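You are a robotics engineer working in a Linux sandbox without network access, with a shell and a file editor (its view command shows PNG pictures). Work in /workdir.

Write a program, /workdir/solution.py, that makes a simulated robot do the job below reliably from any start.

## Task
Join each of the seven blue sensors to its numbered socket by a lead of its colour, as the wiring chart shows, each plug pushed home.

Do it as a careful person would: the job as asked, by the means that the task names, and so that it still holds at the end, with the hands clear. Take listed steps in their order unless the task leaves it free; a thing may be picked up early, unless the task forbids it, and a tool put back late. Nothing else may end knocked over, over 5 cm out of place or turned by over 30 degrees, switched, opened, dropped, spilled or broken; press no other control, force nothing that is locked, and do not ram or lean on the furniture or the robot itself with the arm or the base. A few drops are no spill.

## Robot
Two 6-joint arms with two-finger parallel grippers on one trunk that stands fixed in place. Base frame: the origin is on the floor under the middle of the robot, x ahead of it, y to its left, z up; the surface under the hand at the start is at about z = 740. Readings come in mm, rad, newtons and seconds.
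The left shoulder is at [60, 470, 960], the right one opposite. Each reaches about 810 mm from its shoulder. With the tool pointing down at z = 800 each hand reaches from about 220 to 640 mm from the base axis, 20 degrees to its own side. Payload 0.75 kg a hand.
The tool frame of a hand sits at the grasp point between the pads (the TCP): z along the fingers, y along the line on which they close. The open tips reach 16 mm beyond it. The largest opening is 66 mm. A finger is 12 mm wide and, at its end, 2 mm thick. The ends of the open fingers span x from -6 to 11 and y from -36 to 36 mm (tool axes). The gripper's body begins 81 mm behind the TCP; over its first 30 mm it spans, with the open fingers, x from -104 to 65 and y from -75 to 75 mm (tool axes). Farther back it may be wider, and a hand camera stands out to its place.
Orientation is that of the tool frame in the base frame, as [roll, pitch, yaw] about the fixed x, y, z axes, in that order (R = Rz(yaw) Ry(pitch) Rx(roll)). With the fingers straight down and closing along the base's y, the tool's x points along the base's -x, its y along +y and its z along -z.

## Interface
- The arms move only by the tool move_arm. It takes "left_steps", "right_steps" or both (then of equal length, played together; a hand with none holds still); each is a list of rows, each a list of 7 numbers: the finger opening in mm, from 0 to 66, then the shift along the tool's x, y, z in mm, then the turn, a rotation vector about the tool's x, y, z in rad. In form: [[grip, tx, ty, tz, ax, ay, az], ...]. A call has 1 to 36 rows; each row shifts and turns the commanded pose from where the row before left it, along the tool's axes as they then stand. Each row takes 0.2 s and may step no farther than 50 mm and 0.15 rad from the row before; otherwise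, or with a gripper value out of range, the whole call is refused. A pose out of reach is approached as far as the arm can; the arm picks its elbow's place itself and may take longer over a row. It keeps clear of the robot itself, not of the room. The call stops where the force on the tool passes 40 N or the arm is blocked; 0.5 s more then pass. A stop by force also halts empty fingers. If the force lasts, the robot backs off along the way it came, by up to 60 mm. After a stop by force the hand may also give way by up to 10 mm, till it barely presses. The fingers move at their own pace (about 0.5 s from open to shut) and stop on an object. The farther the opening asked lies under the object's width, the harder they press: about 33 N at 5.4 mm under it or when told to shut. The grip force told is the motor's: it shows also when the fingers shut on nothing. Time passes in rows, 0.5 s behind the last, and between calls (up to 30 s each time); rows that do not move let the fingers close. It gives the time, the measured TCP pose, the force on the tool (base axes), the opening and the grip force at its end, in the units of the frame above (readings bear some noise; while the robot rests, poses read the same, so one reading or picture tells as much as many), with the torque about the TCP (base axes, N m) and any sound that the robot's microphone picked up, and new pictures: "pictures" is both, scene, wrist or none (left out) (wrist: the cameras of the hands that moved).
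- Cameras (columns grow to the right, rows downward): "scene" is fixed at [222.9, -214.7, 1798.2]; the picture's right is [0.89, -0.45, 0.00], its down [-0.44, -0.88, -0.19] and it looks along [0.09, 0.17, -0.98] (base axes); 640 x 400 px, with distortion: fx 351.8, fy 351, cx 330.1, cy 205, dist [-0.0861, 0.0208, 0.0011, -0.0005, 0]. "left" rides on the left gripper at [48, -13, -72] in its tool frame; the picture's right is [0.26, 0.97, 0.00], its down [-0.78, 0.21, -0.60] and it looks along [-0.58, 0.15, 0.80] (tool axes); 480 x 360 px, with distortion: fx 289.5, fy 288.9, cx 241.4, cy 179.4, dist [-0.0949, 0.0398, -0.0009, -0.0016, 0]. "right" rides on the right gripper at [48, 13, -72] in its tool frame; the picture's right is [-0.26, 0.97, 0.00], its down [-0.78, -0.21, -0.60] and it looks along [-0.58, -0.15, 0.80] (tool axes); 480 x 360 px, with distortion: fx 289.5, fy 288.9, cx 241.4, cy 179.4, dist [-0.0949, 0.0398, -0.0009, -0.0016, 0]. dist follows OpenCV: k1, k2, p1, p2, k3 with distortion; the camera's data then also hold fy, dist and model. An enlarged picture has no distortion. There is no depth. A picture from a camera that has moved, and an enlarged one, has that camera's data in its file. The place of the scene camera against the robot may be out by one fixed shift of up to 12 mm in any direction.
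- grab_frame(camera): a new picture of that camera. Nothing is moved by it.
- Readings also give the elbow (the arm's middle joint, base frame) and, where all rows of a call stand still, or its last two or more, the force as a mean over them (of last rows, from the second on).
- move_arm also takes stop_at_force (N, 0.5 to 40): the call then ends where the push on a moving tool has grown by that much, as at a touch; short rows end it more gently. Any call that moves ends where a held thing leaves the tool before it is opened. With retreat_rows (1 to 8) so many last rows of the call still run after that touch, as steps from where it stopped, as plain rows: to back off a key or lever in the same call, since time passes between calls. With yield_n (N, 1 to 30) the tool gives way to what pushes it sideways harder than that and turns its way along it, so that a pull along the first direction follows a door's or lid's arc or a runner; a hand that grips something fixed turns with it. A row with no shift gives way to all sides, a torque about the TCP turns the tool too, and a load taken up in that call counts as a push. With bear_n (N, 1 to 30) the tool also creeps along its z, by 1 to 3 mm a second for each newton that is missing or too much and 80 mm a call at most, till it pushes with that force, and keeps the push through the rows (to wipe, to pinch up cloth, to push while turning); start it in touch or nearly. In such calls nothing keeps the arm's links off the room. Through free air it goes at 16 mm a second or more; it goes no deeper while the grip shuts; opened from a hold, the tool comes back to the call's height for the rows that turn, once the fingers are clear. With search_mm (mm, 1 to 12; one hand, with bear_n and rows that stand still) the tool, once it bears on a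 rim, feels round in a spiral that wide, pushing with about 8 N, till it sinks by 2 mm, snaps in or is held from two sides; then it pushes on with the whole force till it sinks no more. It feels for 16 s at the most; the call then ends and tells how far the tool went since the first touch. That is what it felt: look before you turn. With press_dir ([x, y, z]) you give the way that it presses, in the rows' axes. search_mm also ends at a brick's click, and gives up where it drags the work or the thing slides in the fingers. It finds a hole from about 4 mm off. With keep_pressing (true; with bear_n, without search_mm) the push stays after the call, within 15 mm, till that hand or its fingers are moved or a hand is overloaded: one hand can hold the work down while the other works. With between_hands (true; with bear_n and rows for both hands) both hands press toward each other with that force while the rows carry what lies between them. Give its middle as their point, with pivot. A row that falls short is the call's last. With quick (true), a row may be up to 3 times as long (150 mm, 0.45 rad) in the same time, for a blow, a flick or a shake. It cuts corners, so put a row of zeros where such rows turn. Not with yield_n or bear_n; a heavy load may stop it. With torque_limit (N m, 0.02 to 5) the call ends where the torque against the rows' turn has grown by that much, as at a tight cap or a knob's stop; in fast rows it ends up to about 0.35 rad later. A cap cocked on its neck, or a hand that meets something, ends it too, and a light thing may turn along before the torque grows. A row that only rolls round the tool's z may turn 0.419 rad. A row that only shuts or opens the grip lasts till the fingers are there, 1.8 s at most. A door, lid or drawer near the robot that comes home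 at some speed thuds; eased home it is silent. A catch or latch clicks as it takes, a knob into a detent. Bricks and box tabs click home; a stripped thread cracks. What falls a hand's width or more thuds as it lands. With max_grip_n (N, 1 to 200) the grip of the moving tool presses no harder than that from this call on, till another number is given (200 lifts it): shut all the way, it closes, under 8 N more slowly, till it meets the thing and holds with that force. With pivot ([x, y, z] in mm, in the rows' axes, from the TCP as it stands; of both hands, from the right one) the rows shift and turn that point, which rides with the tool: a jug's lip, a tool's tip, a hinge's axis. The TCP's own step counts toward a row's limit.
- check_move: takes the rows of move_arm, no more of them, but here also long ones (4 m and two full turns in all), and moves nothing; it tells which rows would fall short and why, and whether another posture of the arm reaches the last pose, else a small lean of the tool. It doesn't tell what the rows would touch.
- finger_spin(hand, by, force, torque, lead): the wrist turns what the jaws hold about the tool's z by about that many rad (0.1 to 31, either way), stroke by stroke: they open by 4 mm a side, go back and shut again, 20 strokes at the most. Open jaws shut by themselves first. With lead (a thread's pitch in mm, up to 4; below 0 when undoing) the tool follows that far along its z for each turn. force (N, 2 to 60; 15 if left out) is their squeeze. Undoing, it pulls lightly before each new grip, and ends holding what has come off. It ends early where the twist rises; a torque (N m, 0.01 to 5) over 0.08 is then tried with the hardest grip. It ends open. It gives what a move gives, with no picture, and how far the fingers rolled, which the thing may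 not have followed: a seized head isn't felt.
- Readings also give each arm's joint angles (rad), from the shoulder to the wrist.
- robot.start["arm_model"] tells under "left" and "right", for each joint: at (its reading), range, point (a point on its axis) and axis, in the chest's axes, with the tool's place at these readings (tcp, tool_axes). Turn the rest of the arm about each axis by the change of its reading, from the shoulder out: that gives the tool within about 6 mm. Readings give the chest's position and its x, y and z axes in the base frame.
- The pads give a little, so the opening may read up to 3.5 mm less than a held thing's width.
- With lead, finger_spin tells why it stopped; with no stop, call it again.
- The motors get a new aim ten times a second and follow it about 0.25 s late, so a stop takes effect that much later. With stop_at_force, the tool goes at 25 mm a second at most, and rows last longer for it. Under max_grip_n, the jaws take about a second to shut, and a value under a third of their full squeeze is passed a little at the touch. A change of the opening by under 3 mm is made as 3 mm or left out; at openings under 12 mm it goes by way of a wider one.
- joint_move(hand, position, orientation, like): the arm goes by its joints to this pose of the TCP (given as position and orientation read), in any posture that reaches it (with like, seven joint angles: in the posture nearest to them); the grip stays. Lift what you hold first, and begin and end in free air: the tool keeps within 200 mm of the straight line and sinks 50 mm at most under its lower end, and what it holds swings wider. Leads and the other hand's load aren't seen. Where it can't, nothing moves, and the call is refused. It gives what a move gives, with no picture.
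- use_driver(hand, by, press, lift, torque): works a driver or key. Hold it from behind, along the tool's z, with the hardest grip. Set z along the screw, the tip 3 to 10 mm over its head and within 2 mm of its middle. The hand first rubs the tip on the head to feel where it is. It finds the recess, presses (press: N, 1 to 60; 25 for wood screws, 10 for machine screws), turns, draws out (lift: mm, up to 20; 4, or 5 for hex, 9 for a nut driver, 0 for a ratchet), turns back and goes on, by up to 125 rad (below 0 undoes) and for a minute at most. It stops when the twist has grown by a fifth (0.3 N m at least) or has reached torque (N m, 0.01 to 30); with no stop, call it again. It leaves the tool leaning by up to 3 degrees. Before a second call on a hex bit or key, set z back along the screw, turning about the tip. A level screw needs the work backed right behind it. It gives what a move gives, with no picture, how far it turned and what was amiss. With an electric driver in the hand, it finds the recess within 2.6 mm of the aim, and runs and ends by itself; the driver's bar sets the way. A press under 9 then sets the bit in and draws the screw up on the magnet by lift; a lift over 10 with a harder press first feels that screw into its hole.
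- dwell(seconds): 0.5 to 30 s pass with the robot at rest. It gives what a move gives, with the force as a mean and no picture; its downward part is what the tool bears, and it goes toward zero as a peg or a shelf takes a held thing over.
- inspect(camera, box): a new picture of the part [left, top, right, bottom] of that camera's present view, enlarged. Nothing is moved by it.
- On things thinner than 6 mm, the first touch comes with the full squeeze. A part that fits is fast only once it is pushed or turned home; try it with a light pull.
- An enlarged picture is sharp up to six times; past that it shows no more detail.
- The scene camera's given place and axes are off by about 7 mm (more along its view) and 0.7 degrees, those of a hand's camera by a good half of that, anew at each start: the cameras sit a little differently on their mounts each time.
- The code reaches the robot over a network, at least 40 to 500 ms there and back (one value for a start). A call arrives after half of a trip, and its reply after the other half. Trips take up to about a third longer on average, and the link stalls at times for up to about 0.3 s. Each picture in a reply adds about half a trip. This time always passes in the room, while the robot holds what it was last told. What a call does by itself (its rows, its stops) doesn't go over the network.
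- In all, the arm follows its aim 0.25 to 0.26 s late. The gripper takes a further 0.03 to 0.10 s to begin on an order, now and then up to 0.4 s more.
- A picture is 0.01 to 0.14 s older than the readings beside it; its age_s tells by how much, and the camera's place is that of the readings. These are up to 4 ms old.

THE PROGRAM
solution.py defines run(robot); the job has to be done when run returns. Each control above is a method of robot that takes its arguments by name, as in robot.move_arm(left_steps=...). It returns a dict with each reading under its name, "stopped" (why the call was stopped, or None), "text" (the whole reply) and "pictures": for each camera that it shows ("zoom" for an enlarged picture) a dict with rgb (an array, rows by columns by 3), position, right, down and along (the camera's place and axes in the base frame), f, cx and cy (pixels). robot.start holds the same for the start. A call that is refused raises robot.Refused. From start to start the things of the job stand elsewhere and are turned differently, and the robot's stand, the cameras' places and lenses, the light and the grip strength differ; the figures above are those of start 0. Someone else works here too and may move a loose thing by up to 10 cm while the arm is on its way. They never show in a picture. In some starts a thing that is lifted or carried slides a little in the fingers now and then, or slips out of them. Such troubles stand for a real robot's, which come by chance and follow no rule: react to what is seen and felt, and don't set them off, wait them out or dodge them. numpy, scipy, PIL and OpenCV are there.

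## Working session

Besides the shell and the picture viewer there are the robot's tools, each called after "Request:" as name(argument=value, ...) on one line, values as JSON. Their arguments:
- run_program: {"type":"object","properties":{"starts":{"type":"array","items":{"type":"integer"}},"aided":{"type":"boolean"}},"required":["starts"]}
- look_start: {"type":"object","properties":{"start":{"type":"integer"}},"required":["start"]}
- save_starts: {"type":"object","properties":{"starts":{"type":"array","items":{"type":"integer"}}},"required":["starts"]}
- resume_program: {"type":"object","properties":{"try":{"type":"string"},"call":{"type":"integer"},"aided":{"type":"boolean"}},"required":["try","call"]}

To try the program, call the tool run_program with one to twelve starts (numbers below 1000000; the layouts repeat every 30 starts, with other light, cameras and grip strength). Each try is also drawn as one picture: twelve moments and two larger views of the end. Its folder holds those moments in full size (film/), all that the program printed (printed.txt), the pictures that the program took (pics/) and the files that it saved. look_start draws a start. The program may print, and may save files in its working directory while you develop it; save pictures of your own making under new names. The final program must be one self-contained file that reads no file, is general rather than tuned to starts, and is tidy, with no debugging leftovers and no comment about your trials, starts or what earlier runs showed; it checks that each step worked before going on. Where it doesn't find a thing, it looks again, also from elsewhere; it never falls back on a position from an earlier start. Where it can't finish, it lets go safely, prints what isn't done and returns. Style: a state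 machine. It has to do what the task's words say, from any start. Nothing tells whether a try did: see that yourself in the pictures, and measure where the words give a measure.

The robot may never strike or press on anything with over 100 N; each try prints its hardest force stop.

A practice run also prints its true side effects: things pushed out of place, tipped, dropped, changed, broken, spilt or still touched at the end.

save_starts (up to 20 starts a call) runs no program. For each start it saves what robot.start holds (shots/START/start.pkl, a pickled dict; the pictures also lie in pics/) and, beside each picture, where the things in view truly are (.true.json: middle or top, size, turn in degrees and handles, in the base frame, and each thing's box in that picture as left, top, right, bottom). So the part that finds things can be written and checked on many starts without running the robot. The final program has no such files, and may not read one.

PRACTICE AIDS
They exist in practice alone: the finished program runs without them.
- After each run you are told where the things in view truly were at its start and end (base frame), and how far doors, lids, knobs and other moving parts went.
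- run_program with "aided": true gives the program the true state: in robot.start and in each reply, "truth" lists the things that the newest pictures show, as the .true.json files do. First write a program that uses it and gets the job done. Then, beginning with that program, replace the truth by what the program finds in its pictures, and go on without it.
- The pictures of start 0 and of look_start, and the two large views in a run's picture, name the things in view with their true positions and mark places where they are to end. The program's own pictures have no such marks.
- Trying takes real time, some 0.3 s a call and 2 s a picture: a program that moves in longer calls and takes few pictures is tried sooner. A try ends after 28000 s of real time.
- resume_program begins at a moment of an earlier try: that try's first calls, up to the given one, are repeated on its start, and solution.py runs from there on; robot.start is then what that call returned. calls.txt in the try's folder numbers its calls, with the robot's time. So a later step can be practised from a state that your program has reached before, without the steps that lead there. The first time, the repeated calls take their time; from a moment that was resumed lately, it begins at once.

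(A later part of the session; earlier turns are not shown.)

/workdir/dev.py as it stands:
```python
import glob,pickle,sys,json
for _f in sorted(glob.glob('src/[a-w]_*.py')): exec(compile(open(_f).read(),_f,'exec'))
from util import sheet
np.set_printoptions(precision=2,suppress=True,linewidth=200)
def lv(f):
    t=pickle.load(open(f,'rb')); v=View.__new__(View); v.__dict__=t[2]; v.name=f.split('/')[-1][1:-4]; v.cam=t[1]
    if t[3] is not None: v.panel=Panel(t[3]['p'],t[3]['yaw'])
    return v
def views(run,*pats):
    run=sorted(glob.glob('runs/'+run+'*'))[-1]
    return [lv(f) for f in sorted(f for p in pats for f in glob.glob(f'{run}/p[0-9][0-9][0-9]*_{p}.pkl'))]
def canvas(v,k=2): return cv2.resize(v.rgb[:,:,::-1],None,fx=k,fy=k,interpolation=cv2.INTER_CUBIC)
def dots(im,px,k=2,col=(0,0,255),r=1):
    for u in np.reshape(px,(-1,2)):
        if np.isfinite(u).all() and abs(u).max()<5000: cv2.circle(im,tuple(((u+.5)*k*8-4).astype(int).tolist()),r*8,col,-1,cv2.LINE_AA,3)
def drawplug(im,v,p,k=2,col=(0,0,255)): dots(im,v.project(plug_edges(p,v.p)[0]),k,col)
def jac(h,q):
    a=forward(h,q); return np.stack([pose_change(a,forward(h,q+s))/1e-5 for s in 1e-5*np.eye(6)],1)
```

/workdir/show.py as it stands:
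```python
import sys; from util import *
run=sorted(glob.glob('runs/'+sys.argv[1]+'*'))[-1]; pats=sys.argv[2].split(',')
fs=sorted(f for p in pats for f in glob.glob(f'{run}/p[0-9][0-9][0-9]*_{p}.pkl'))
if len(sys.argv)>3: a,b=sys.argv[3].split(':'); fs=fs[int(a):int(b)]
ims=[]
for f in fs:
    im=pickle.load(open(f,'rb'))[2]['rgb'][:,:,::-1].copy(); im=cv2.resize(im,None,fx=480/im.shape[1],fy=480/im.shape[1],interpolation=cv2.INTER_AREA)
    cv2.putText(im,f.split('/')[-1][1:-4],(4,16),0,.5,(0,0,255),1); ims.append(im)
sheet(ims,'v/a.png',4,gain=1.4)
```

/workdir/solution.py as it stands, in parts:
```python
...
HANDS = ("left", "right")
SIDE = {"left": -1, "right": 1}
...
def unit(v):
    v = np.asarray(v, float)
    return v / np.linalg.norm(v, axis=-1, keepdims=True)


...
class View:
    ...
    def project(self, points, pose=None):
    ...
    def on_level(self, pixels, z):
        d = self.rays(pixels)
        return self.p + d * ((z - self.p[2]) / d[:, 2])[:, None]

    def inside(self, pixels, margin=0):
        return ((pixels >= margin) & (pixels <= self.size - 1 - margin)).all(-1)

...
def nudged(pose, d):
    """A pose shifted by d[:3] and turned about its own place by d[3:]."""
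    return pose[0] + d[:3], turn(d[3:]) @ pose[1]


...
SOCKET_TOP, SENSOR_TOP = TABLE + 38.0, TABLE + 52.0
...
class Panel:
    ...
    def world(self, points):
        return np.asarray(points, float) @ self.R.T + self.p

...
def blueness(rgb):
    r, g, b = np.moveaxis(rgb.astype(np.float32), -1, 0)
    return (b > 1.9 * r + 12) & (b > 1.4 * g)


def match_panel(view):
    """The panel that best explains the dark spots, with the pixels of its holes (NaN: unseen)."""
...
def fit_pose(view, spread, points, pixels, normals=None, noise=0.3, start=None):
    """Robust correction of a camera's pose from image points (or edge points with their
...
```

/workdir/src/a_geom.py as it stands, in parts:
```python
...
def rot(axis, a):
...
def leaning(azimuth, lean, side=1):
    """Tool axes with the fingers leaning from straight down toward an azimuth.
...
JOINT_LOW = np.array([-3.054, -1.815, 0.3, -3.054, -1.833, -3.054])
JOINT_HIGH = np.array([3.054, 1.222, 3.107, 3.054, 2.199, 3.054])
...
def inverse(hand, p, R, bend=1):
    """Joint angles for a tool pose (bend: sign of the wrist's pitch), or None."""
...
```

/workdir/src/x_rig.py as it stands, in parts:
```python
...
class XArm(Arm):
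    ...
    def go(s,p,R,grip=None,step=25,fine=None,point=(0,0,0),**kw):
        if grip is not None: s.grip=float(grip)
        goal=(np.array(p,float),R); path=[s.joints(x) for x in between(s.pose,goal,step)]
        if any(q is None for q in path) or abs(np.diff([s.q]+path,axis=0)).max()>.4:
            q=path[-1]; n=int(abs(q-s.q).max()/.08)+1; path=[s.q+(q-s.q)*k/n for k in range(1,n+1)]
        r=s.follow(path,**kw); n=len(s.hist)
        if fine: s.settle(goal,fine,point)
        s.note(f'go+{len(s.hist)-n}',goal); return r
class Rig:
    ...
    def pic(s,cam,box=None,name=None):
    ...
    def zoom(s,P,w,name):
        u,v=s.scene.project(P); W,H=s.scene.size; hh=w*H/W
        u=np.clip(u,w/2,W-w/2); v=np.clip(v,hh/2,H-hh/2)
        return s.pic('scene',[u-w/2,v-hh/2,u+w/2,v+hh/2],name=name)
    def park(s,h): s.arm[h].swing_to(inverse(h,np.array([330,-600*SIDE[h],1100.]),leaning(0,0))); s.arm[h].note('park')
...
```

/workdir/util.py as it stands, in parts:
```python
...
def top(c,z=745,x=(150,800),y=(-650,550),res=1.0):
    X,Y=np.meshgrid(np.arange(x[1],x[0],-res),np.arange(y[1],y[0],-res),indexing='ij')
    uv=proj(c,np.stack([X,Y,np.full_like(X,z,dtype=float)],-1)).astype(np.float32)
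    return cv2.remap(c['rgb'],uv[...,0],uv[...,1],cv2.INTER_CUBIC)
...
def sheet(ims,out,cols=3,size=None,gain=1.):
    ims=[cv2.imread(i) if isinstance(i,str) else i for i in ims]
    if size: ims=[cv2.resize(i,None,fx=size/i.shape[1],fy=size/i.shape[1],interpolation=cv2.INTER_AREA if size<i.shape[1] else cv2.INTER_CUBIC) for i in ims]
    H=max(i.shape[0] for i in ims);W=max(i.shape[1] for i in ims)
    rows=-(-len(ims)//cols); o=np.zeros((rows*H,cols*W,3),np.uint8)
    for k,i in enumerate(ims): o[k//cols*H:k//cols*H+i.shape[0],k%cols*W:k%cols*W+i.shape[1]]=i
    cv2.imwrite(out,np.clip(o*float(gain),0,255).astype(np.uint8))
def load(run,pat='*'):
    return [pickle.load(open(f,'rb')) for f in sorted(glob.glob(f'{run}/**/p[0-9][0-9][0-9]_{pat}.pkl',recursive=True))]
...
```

View /workdir/start0/pics/000_scene.png

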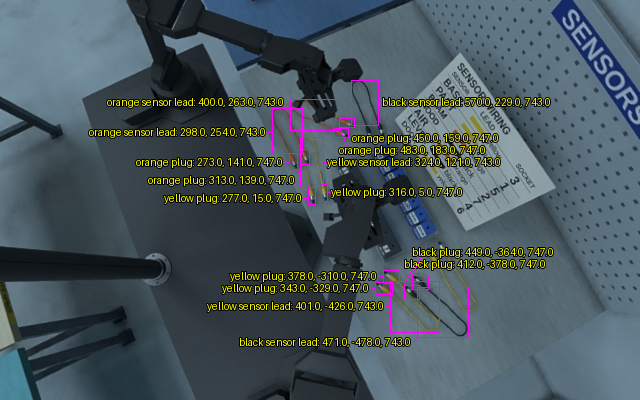

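```bash
cd /workdir && ls runs | tail -8; for r in runs/01[4-8]*; do echo $r $(ls $r/*.pkl | sed 's/.*_//; s/.pkl//' | sort | uniq -c | tr '\n' ' '); done; cat util.py | head -40
```

```text
012_start0
013_start0
014_start0
014_start15
015_start15
016_start15
017_start15
018_start15
runs/014_start0 1 all 5 cal 1 held 1 hover 1 near 1 pre 6 push 2 rel 4 s 1 start0/hist 1 z
runs/014_start15 1 all 5 cal 1 held 1 hover 1 near 1 pre 6 push 2 rel 4 s 1 start15/hist 1 z
runs/015_start15 1 all 5 cal 1 held 1 pre 12 s 1 start15/hist 1 z
runs/016_start15 1 all 10 cal 1 held 1 pre 1 z
runs/017_start15 1 all 10 cal 1 held 1 hover 10 look 1 near 1 pre 2 rel 4 s 1 z
runs/018_start15 1 all 5 cal 1 held 15 hover 1 pre 15 push 1 start15/hist 1 z
import pickle, numpy as np, cv2, json
def proj(c,P):
    P=np.asarray(P,float); d=P-np.asarray(c['position'])
    z=d@np.asarray(c['along']); x=d@np.asarray(c['right'])/z; y=d@np.asarray(c['down'])/z
    k=c.get('dist')
    if k is not None:
        r2=x*x+y*y; g=1+k[0]*r2+k[1]*r2*r2+k[4]*r2**3
        x,y=x*g+2*k[2]*x*y+k[3]*(r2+2*x*x), y*g+k[2]*(r2+2*y*y)+2*k[3]*x*y
    return np.stack([c['f']*x+c['cx'],c.get('fy',c['f'])*y+c['cy']],-1)
def top(c,z=745,x=(150,800),y=(-650,550),res=1.0):
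    X,Y=np.meshgrid(np.arange(x[1],x[0],-res),np.arange(y[1],y[0],-res),indexing='ij')
    uv=proj(c,np.stack([X,Y,np.full_like(X,z,dtype=float)],-1)).astype(np.float32)
    return cv2.remap(c['rgb'],uv[...,0],uv[...,1],cv2.INTER_CUBIC)
import glob
def sheet(ims,out,cols=3,size=None,gain=1.):
    ims=[cv2.imread(i) if isinstance(i,str) else i for i in ims]
    if size: ims=[cv2.resize(i,None,fx=size/i.shape[1],fy=size/i.shape[1],interpolation=cv2.INTER_AREA if size<i.shape[1] else cv2.INTER_CUBIC) for i in ims]
    H=max(i.shape[0] for i in ims);W=max(i.shape[1] for i in ims)
    rows=-(-len(ims)//cols); o=np.zeros((rows*H,cols*W,3),np.uint8)
    for k,i in enumerate(ims): o[k//cols*H:k//cols*H+i.shape[0],k%cols*W:k%cols*W+i.shape[1]]=i
    cv2.imwrite(out,np.clip(o*float(gain),0,255).astype(np.uint8))
def load(run,pat='*'):
    return [pickle.load(open(f,'rb')) for f in sorted(glob.glob(f'{run}/**/p[0-9][0-9][0-9]_{pat}.pkl',recursive=True))]
def rays(c,uv):
    uv=np.asarray(uv,float).reshape(-1,2)
    K=np.array([[c['f'],0,c['cx']],[0,c.get('fy',c['f']),c['cy']],[0,0,1]])
    d=c.get('dist'); d=np.zeros(5) if d is None else np.asarray(d,float)
    n=cv2.undistortPointsIter(uv[:,None],K,d,None,None,(3,30,1e-9))[:,0]
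    return np.c_[n,np.ones(len(n))]@np.array([c['right'],c['down'],c['along']])
def onz(c,uv,z):
    d=rays(c,uv); return c['position']+d*((z-c['position'][2])/d[:,2])[:,None]
def find_holes(c):
    g=c['rgb'].astype(np.float32).mean(2); g=cv2.GaussianBlur(g,(0,0),.6)
    out=[]
    for th in range(14,90,3):
        n,lab,st,cen=cv2.connectedComponentsWithStats((g<th).astype(np.uint8),connectivity=4)
        for k in range(1,n):
            x,y,w,h,a=st[k]
            if a<25 or a>1500 or x<4 or y<4 or x+w>g.shape[1]-4 or y+h>g.shape[0]-4: continue
            m=(lab[y-4:y+h+4,x-4:x+w+4]==k).astype(np.uint8)
```

```bash
cd /workdir && python3 show.py 017 look,hover,s,held && python3 -c "
from util import *
import pickle
ims=[]
for s in range(30):
    c=pickle.load(open(f'shots/{s}/start.pkl','rb'))['pictures']['scene']
    im=top(c,745,(100,850),(-750,650),3.6)[:,:,::-1].copy(); im=np.clip(im*(110/np.median(im)),0,255).astype(np.uint8); cv2.putText(im,str(s),(4,16),0,.6,(0,0,255),2); ims.append(im)
sheet(ims,'v/b.png',5)
"
```

```text
(no output)
```

View /workdir/v/a.png

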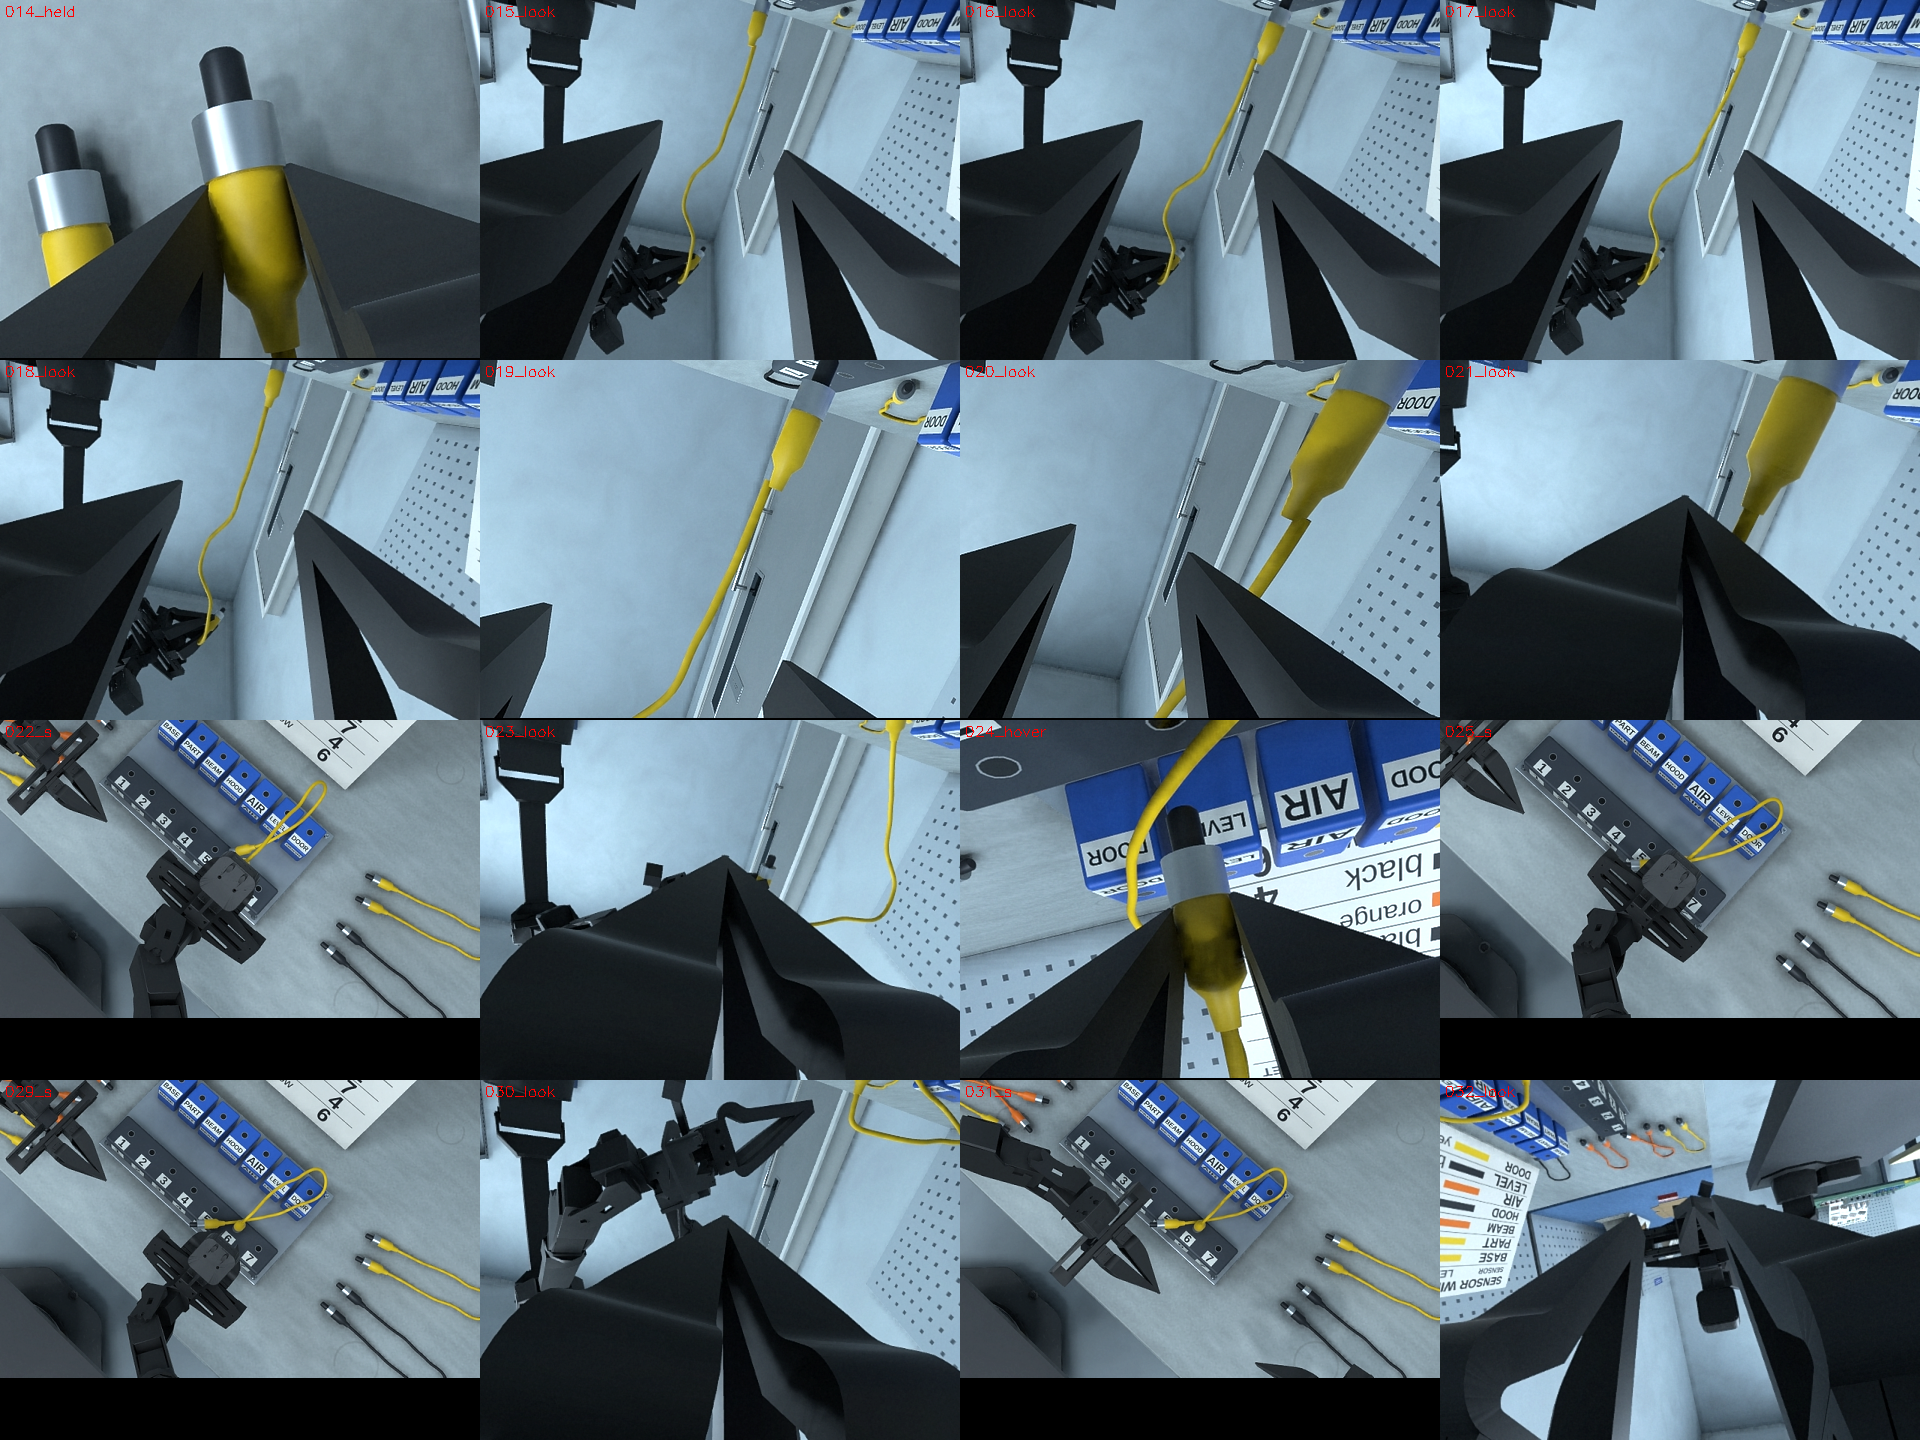

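View /workdir/v/b.png

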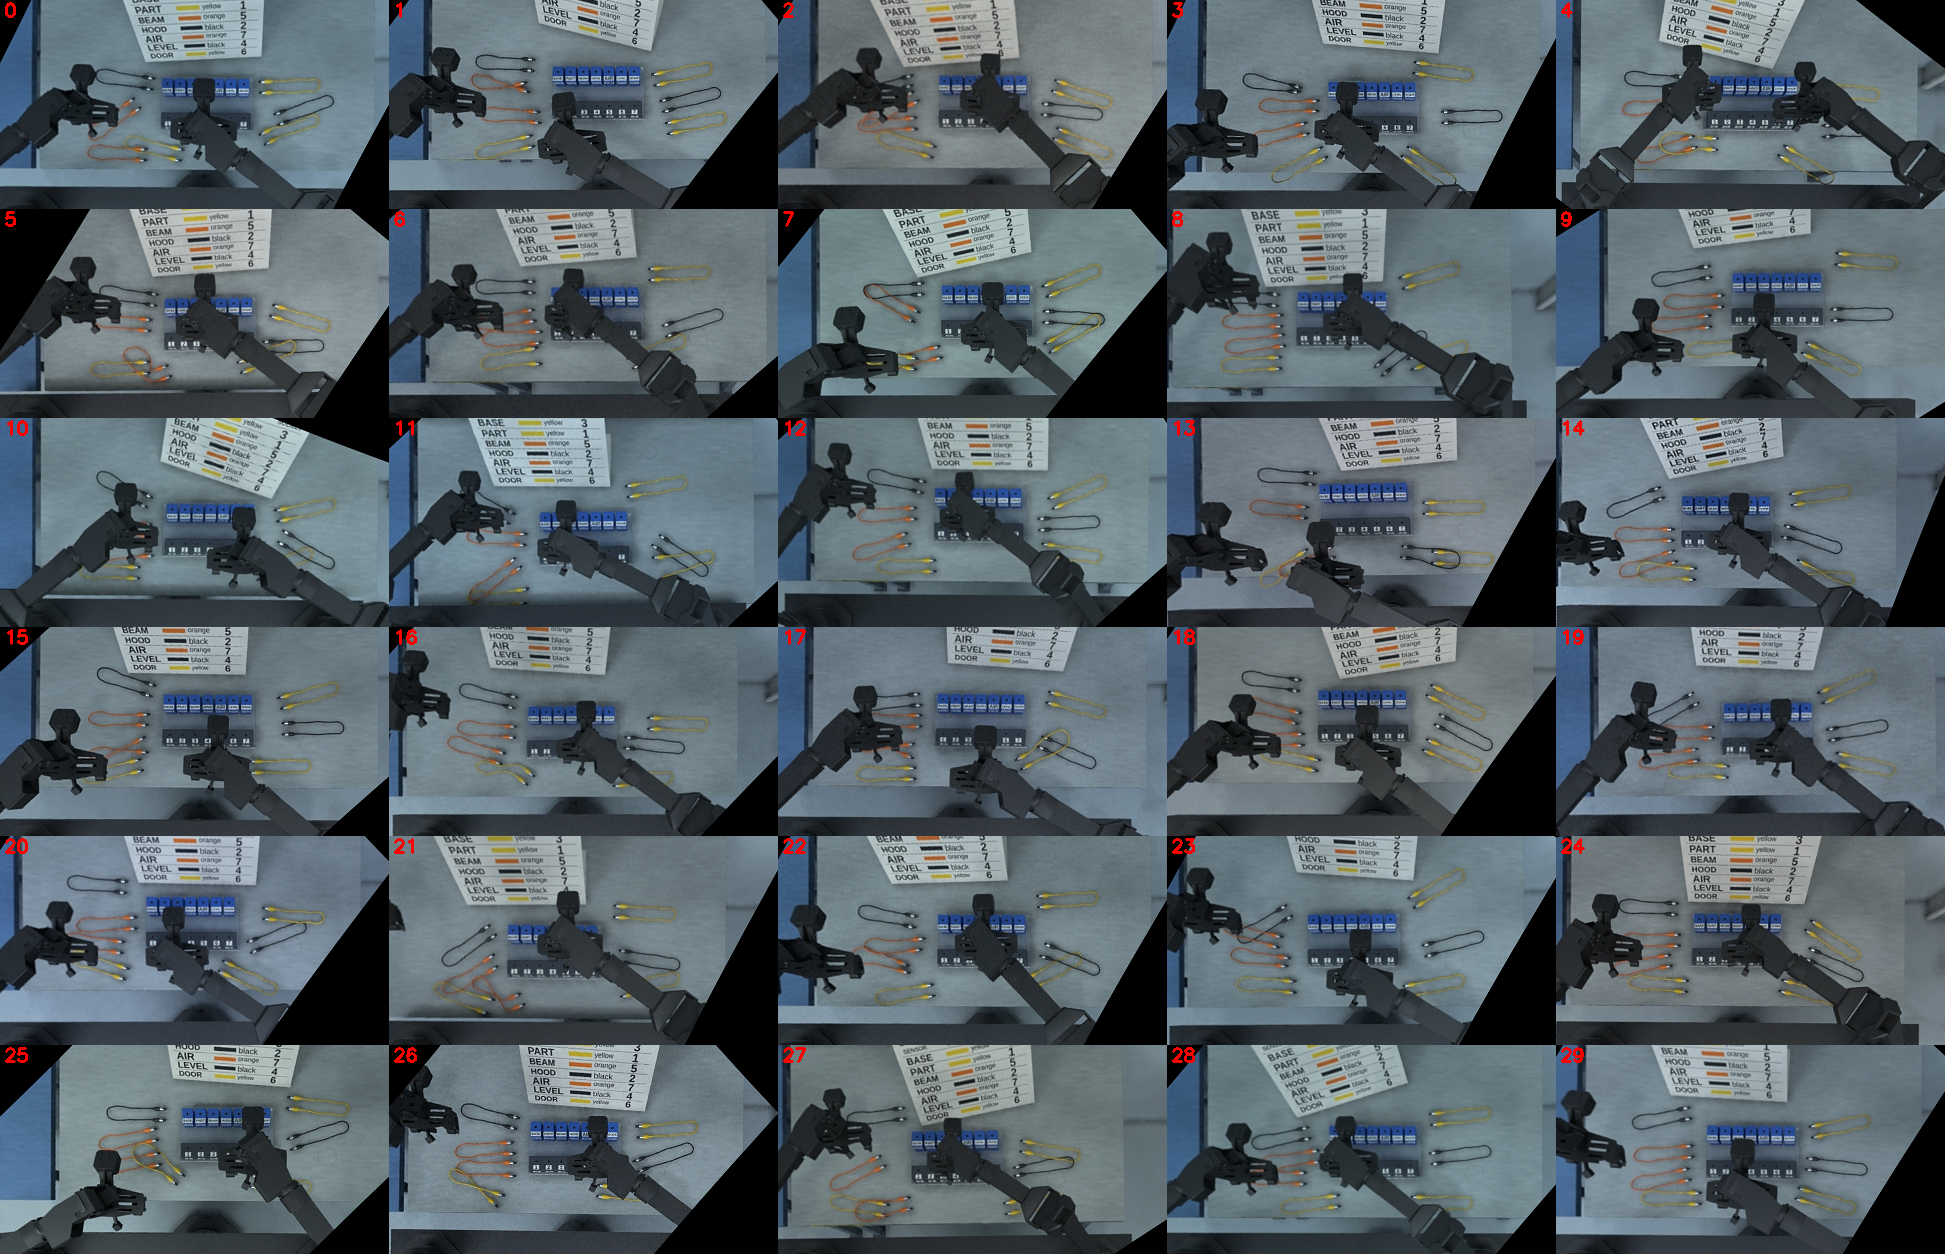

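```bash
cd /workdir && cat > k1.py <<'E'
from dev import *
r=np.radians
def show(tag,h,p,R):
    q=inverse(h,np.array(p,float),R); print(f'{tag:34s}',None if q is None else np.degrees(q).round().astype(int), '' if q is None or ((q>JOINT_LOW)&(q<JOINT_HIGH)).all() else 'LIMIT')
h='left'
for p in ((280,150),(300,20),(450,200),(620,170),(680,250)):
  for az in (-135,-90,-45):
    show(f'pickM {p} {az}',h,(*p,750),leaning(r(az),r(35),-1)); show(f'      pickO',h,(*p,750),leaning(r(az),r(10),1))
for az in (-90,-60,-30):
  for ln in (55,90):
    for roll in (0,90,-90,180): show(f'offer az{az} ln{ln} roll{roll}',h,(320,0,1260),leaning(r(az),r(ln))@rot(2,r(roll)))
for y in (300,100,0,-100,-180):
    show(f'hold {y}',h,(320,y,935),leaning(r(-100),r(80),-1))
    show(f'  take',h,(320,y,900),leaning(r(-20),r(65),1))
    show(f'  socket',h,(430,y,805),leaning(r(0),r(60),1))
    show(f'  sensor',h,(545,y,820),leaning(r(-85),r(55),1))
E
python3 k1.py
```

```text
pickM (280, 150) -135              [ 38  36 112  49  49  45] 
      pickO                        [ 50  31 113  17  37 -98] 
pickM (280, 150) -90               [ 43  29 131 101  25  37] 
      pickO                        [ 52  28 118  14  26 -50] 
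pickM (280, 150) -45               [  60   27  136 -153   19  -13] 
      pickO                        [ 57  27 120  -5  23  16] 
pickM (300, 20) -135               [49 49 83 44 55 66] 
      pickO                        [ 58  46  80  12  52 -84] 
pickM (300, 20) -90                [ 54  39 105  72  21  79] 
      pickO                        [ 60  43  87   7  42 -35] 
pickM (300, 20) -45                [ 67  38 108 -83  12 -79] 
      pickO                        [63 43 87 -5 40 22] 
pickM (450, 200) -135              [22 52 77 34 71 50] 
      pickO                        [  31   43   86   12   54 -112] 
pickM (450, 200) -90               [ 22  40 103  58  39  64] 
      pickO                        [ 31  40  94  13  42 -68] 
pickM (450, 200) -45               [ 31  34 117 124   9  45] 
      pickO                        [ 34  38  98   3  35 -14] 
pickM (620, 170) -135              None 
      pickO                        None 
pickM (620, 170) -90               [18 71 36 37 66 95] LIMIT
      pickO                        None 
pickM (620, 170) -45               [ 25  55  70  28  25 137] 
      pickO                        [ 27  74  24   3  73 -18] LIMIT
pickM (680, 250) -135              None 
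      pickO                        None 
pickM (680, 250) -90               None 
      pickO                        None 
pickM (680, 250) -45               [ 14  61  57  31  35 128] 
      pickO                        None 
offer az-90 ln55 roll0             [ 50  15  47  34  74 -37] 
offer az-90 ln55 roll90            [  50   15   47   34   74 -127] 
offer az-90 ln55 roll-90           [50 15 47 34 74 53] 
offer az-90 ln55 roll180           [ 50  15  47  34  74 143] 
offer az-90 ln90 roll0             [ 46   3  86  89  44 -89] 
offer az-90 ln90 roll90            [  46    3   86   89   44 -179] LIMIT
offer az-90 ln90 roll-90           [46  3 86 89 44  1] 
offer az-90 ln90 roll180           [46  3 86 89 44 91] 
offer az-60 ln55 roll0             [62  8 57 -1 60  2] 
offer az-60 ln55 roll90            [ 62   8  57  -1  60 -88] 
offer az-60 ln55 roll-90           [62  8 57 -1 60 92] 
offer az-60 ln55 roll180           [  62    8   57   -1   60 -178] LIMIT
offer az-60 ln90 roll0             [  62   -4   95 -113    2  113] 
offer az-60 ln90 roll90            [  62   -4   95 -113    2   23] 
offer az-60 ln90 roll-90           [  62   -4   95 -113    2 -157] 
offer az-60 ln90 roll180           [  62   -4   95 -113    2  -67] 
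offer az-30 ln55 roll0             [ 73  16  45 -35  76  38] 
offer az-30 ln55 roll90            [ 73  16  45 -35  76 -52] 
offer az-30 ln55 roll-90           [ 73  16  45 -35  76 128] 
offer az-30 ln55 roll180           [  73   16   45  -35   76 -142] 
offer az-30 ln90 roll0             [ 77   4  85 -89  47  89] 
offer az-30 ln90 roll90            [ 77   4  85 -89  47  -1] 
offer az-30 ln90 roll-90           [ 77   4  85 -89  47 179] LIMIT
offer az-30 ln90 roll180           [ 77   4  85 -89  47 -91] 
hold 300                           [ -5  17 133  72  89  29] 
  take                             [  50   -5  164 -142   47  166] 
  socket                           [  41   28  139 -133   51  169] 
  sensor                           [   1   43   89   66   63 -125] 
hold 100                           [ 31  22 122 101  70  35] 
  take                             [  74   17  127 -105   49  142] 
  socket                           [ 62  41 103 -93  50 137] 
  sensor                           [  24   50   75   71   49 -109] 
hold 0                             [ 43  30 108 109  60  41] 
  take                             [ 78  30 104 -92  50 127] 
  socket                           [ 67  53  76 -77  55 119] 
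  sensor                           [ 33  60  55  64  46 -92] 
hold -100                          [ 52  40  87 110  51  50] 
  take                             [ 80  45  74 -79  53 109] 
  socket                           [ 71  82  15 -61  70  87] LIMIT
  sensor                           None 
hold -180                          [ 57  52  64 103  43  63] 
  take                             [ 81  66  33 -66  60  86] 
  socket                           None 
  sensor                           None 
```

```bash
cd /workdir && cat > e11.py <<'E'
def cover(g,points,zoom,name):
    size=g.scene.size; box=size/zoom; px=g.scene.project(points); px=px[g.scene.inside(px,2)]
    while len(px):
        first=px[px[:,0].argmin()]; best=None
        for dy in np.linspace(0,1,9):
            lo=np.clip(first-[3,3+dy*(box[1]-6)],0,size-box); n=((px>=lo+1)&(px<=lo+box-2)).all(1)
            if best is None or n.sum()>best[0].sum(): best=n,lo
        n,lo=best; n[px[:,0].argmin()]=True; px=px[~n]; g.pic('scene',[*np.round(lo),*np.round(lo+box)],name)
def grid(x,y,z,step=15): return np.stack(np.meshgrid(np.arange(x[0],x[1]+1,step),np.arange(y[0],y[1]+1,step),z),-1).reshape(-1,3).astype(float)
def run(robot):
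    g=Rig(robot)
    for h in HANDS: g.park(h)
    v=g.pic('scene',name='all'); pickle.dump(g.truth,open('truth.pkl','wb'))
    P=v.on_level(np.argwhere(blueness(v.rgb))[:,::-1],SENSOR_TOP); P=P[(P[:,0]<680)&(P[:,0]>400)&(abs(P[:,1])<330)]
    C=(np.percentile(P,3,axis=0)+np.percentile(P,97,axis=0))/2+[-45,0,0]
    cover(g,grid((215,740),(C[1]-540,C[1]+540),[747]),3,'mos')
    cover(g,grid((C[0]-95,C[0]+65),(C[1]-155,C[1]+155),[785]),6,'pan')
    g.zoom(C+[230,0,80],230,'chart')
    try:
        v=g.zoom(C,150,'z'); g.panel,px=match_panel(v); ok=np.isfinite(px[:,0])
        d,_,r=fit_pose(v,np.diag(np.r_[6,6,10,.01,.01,.01]**2),g.panel.holes[ok],px[ok]); g.scene.p,g.scene.R=nudged((v.p,v.R),d)
    except Exception as e: print('no panel'); return
    for h in HANDS:
        sg=-SIDE[h]; C=g.panel.world([0,0,785]); a=g.arm[h]
        for az,tl,dist in ((-15,5,320),(-45,10,250),(-90,25,250),(15,30,220),(-40,40,200)):
            R=leaning(np.radians(az*sg),np.radians(tl)); p,A=a.mount; cam=C-R@unit(A@[0,-.33,1])*dist
            while (q:=inverse(h,cam-R@p,R)) is None or q[2]<.5: cam=cam+[0,sg*10,0]
            a.go(cam-R@p,R); v=g.pic(h,name='cal')
        g.park(h)
E
cat src/[abcd]_*.py src/x_rig.py e_lib.py e11.py > solution.py
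```

```text
(no output)
```

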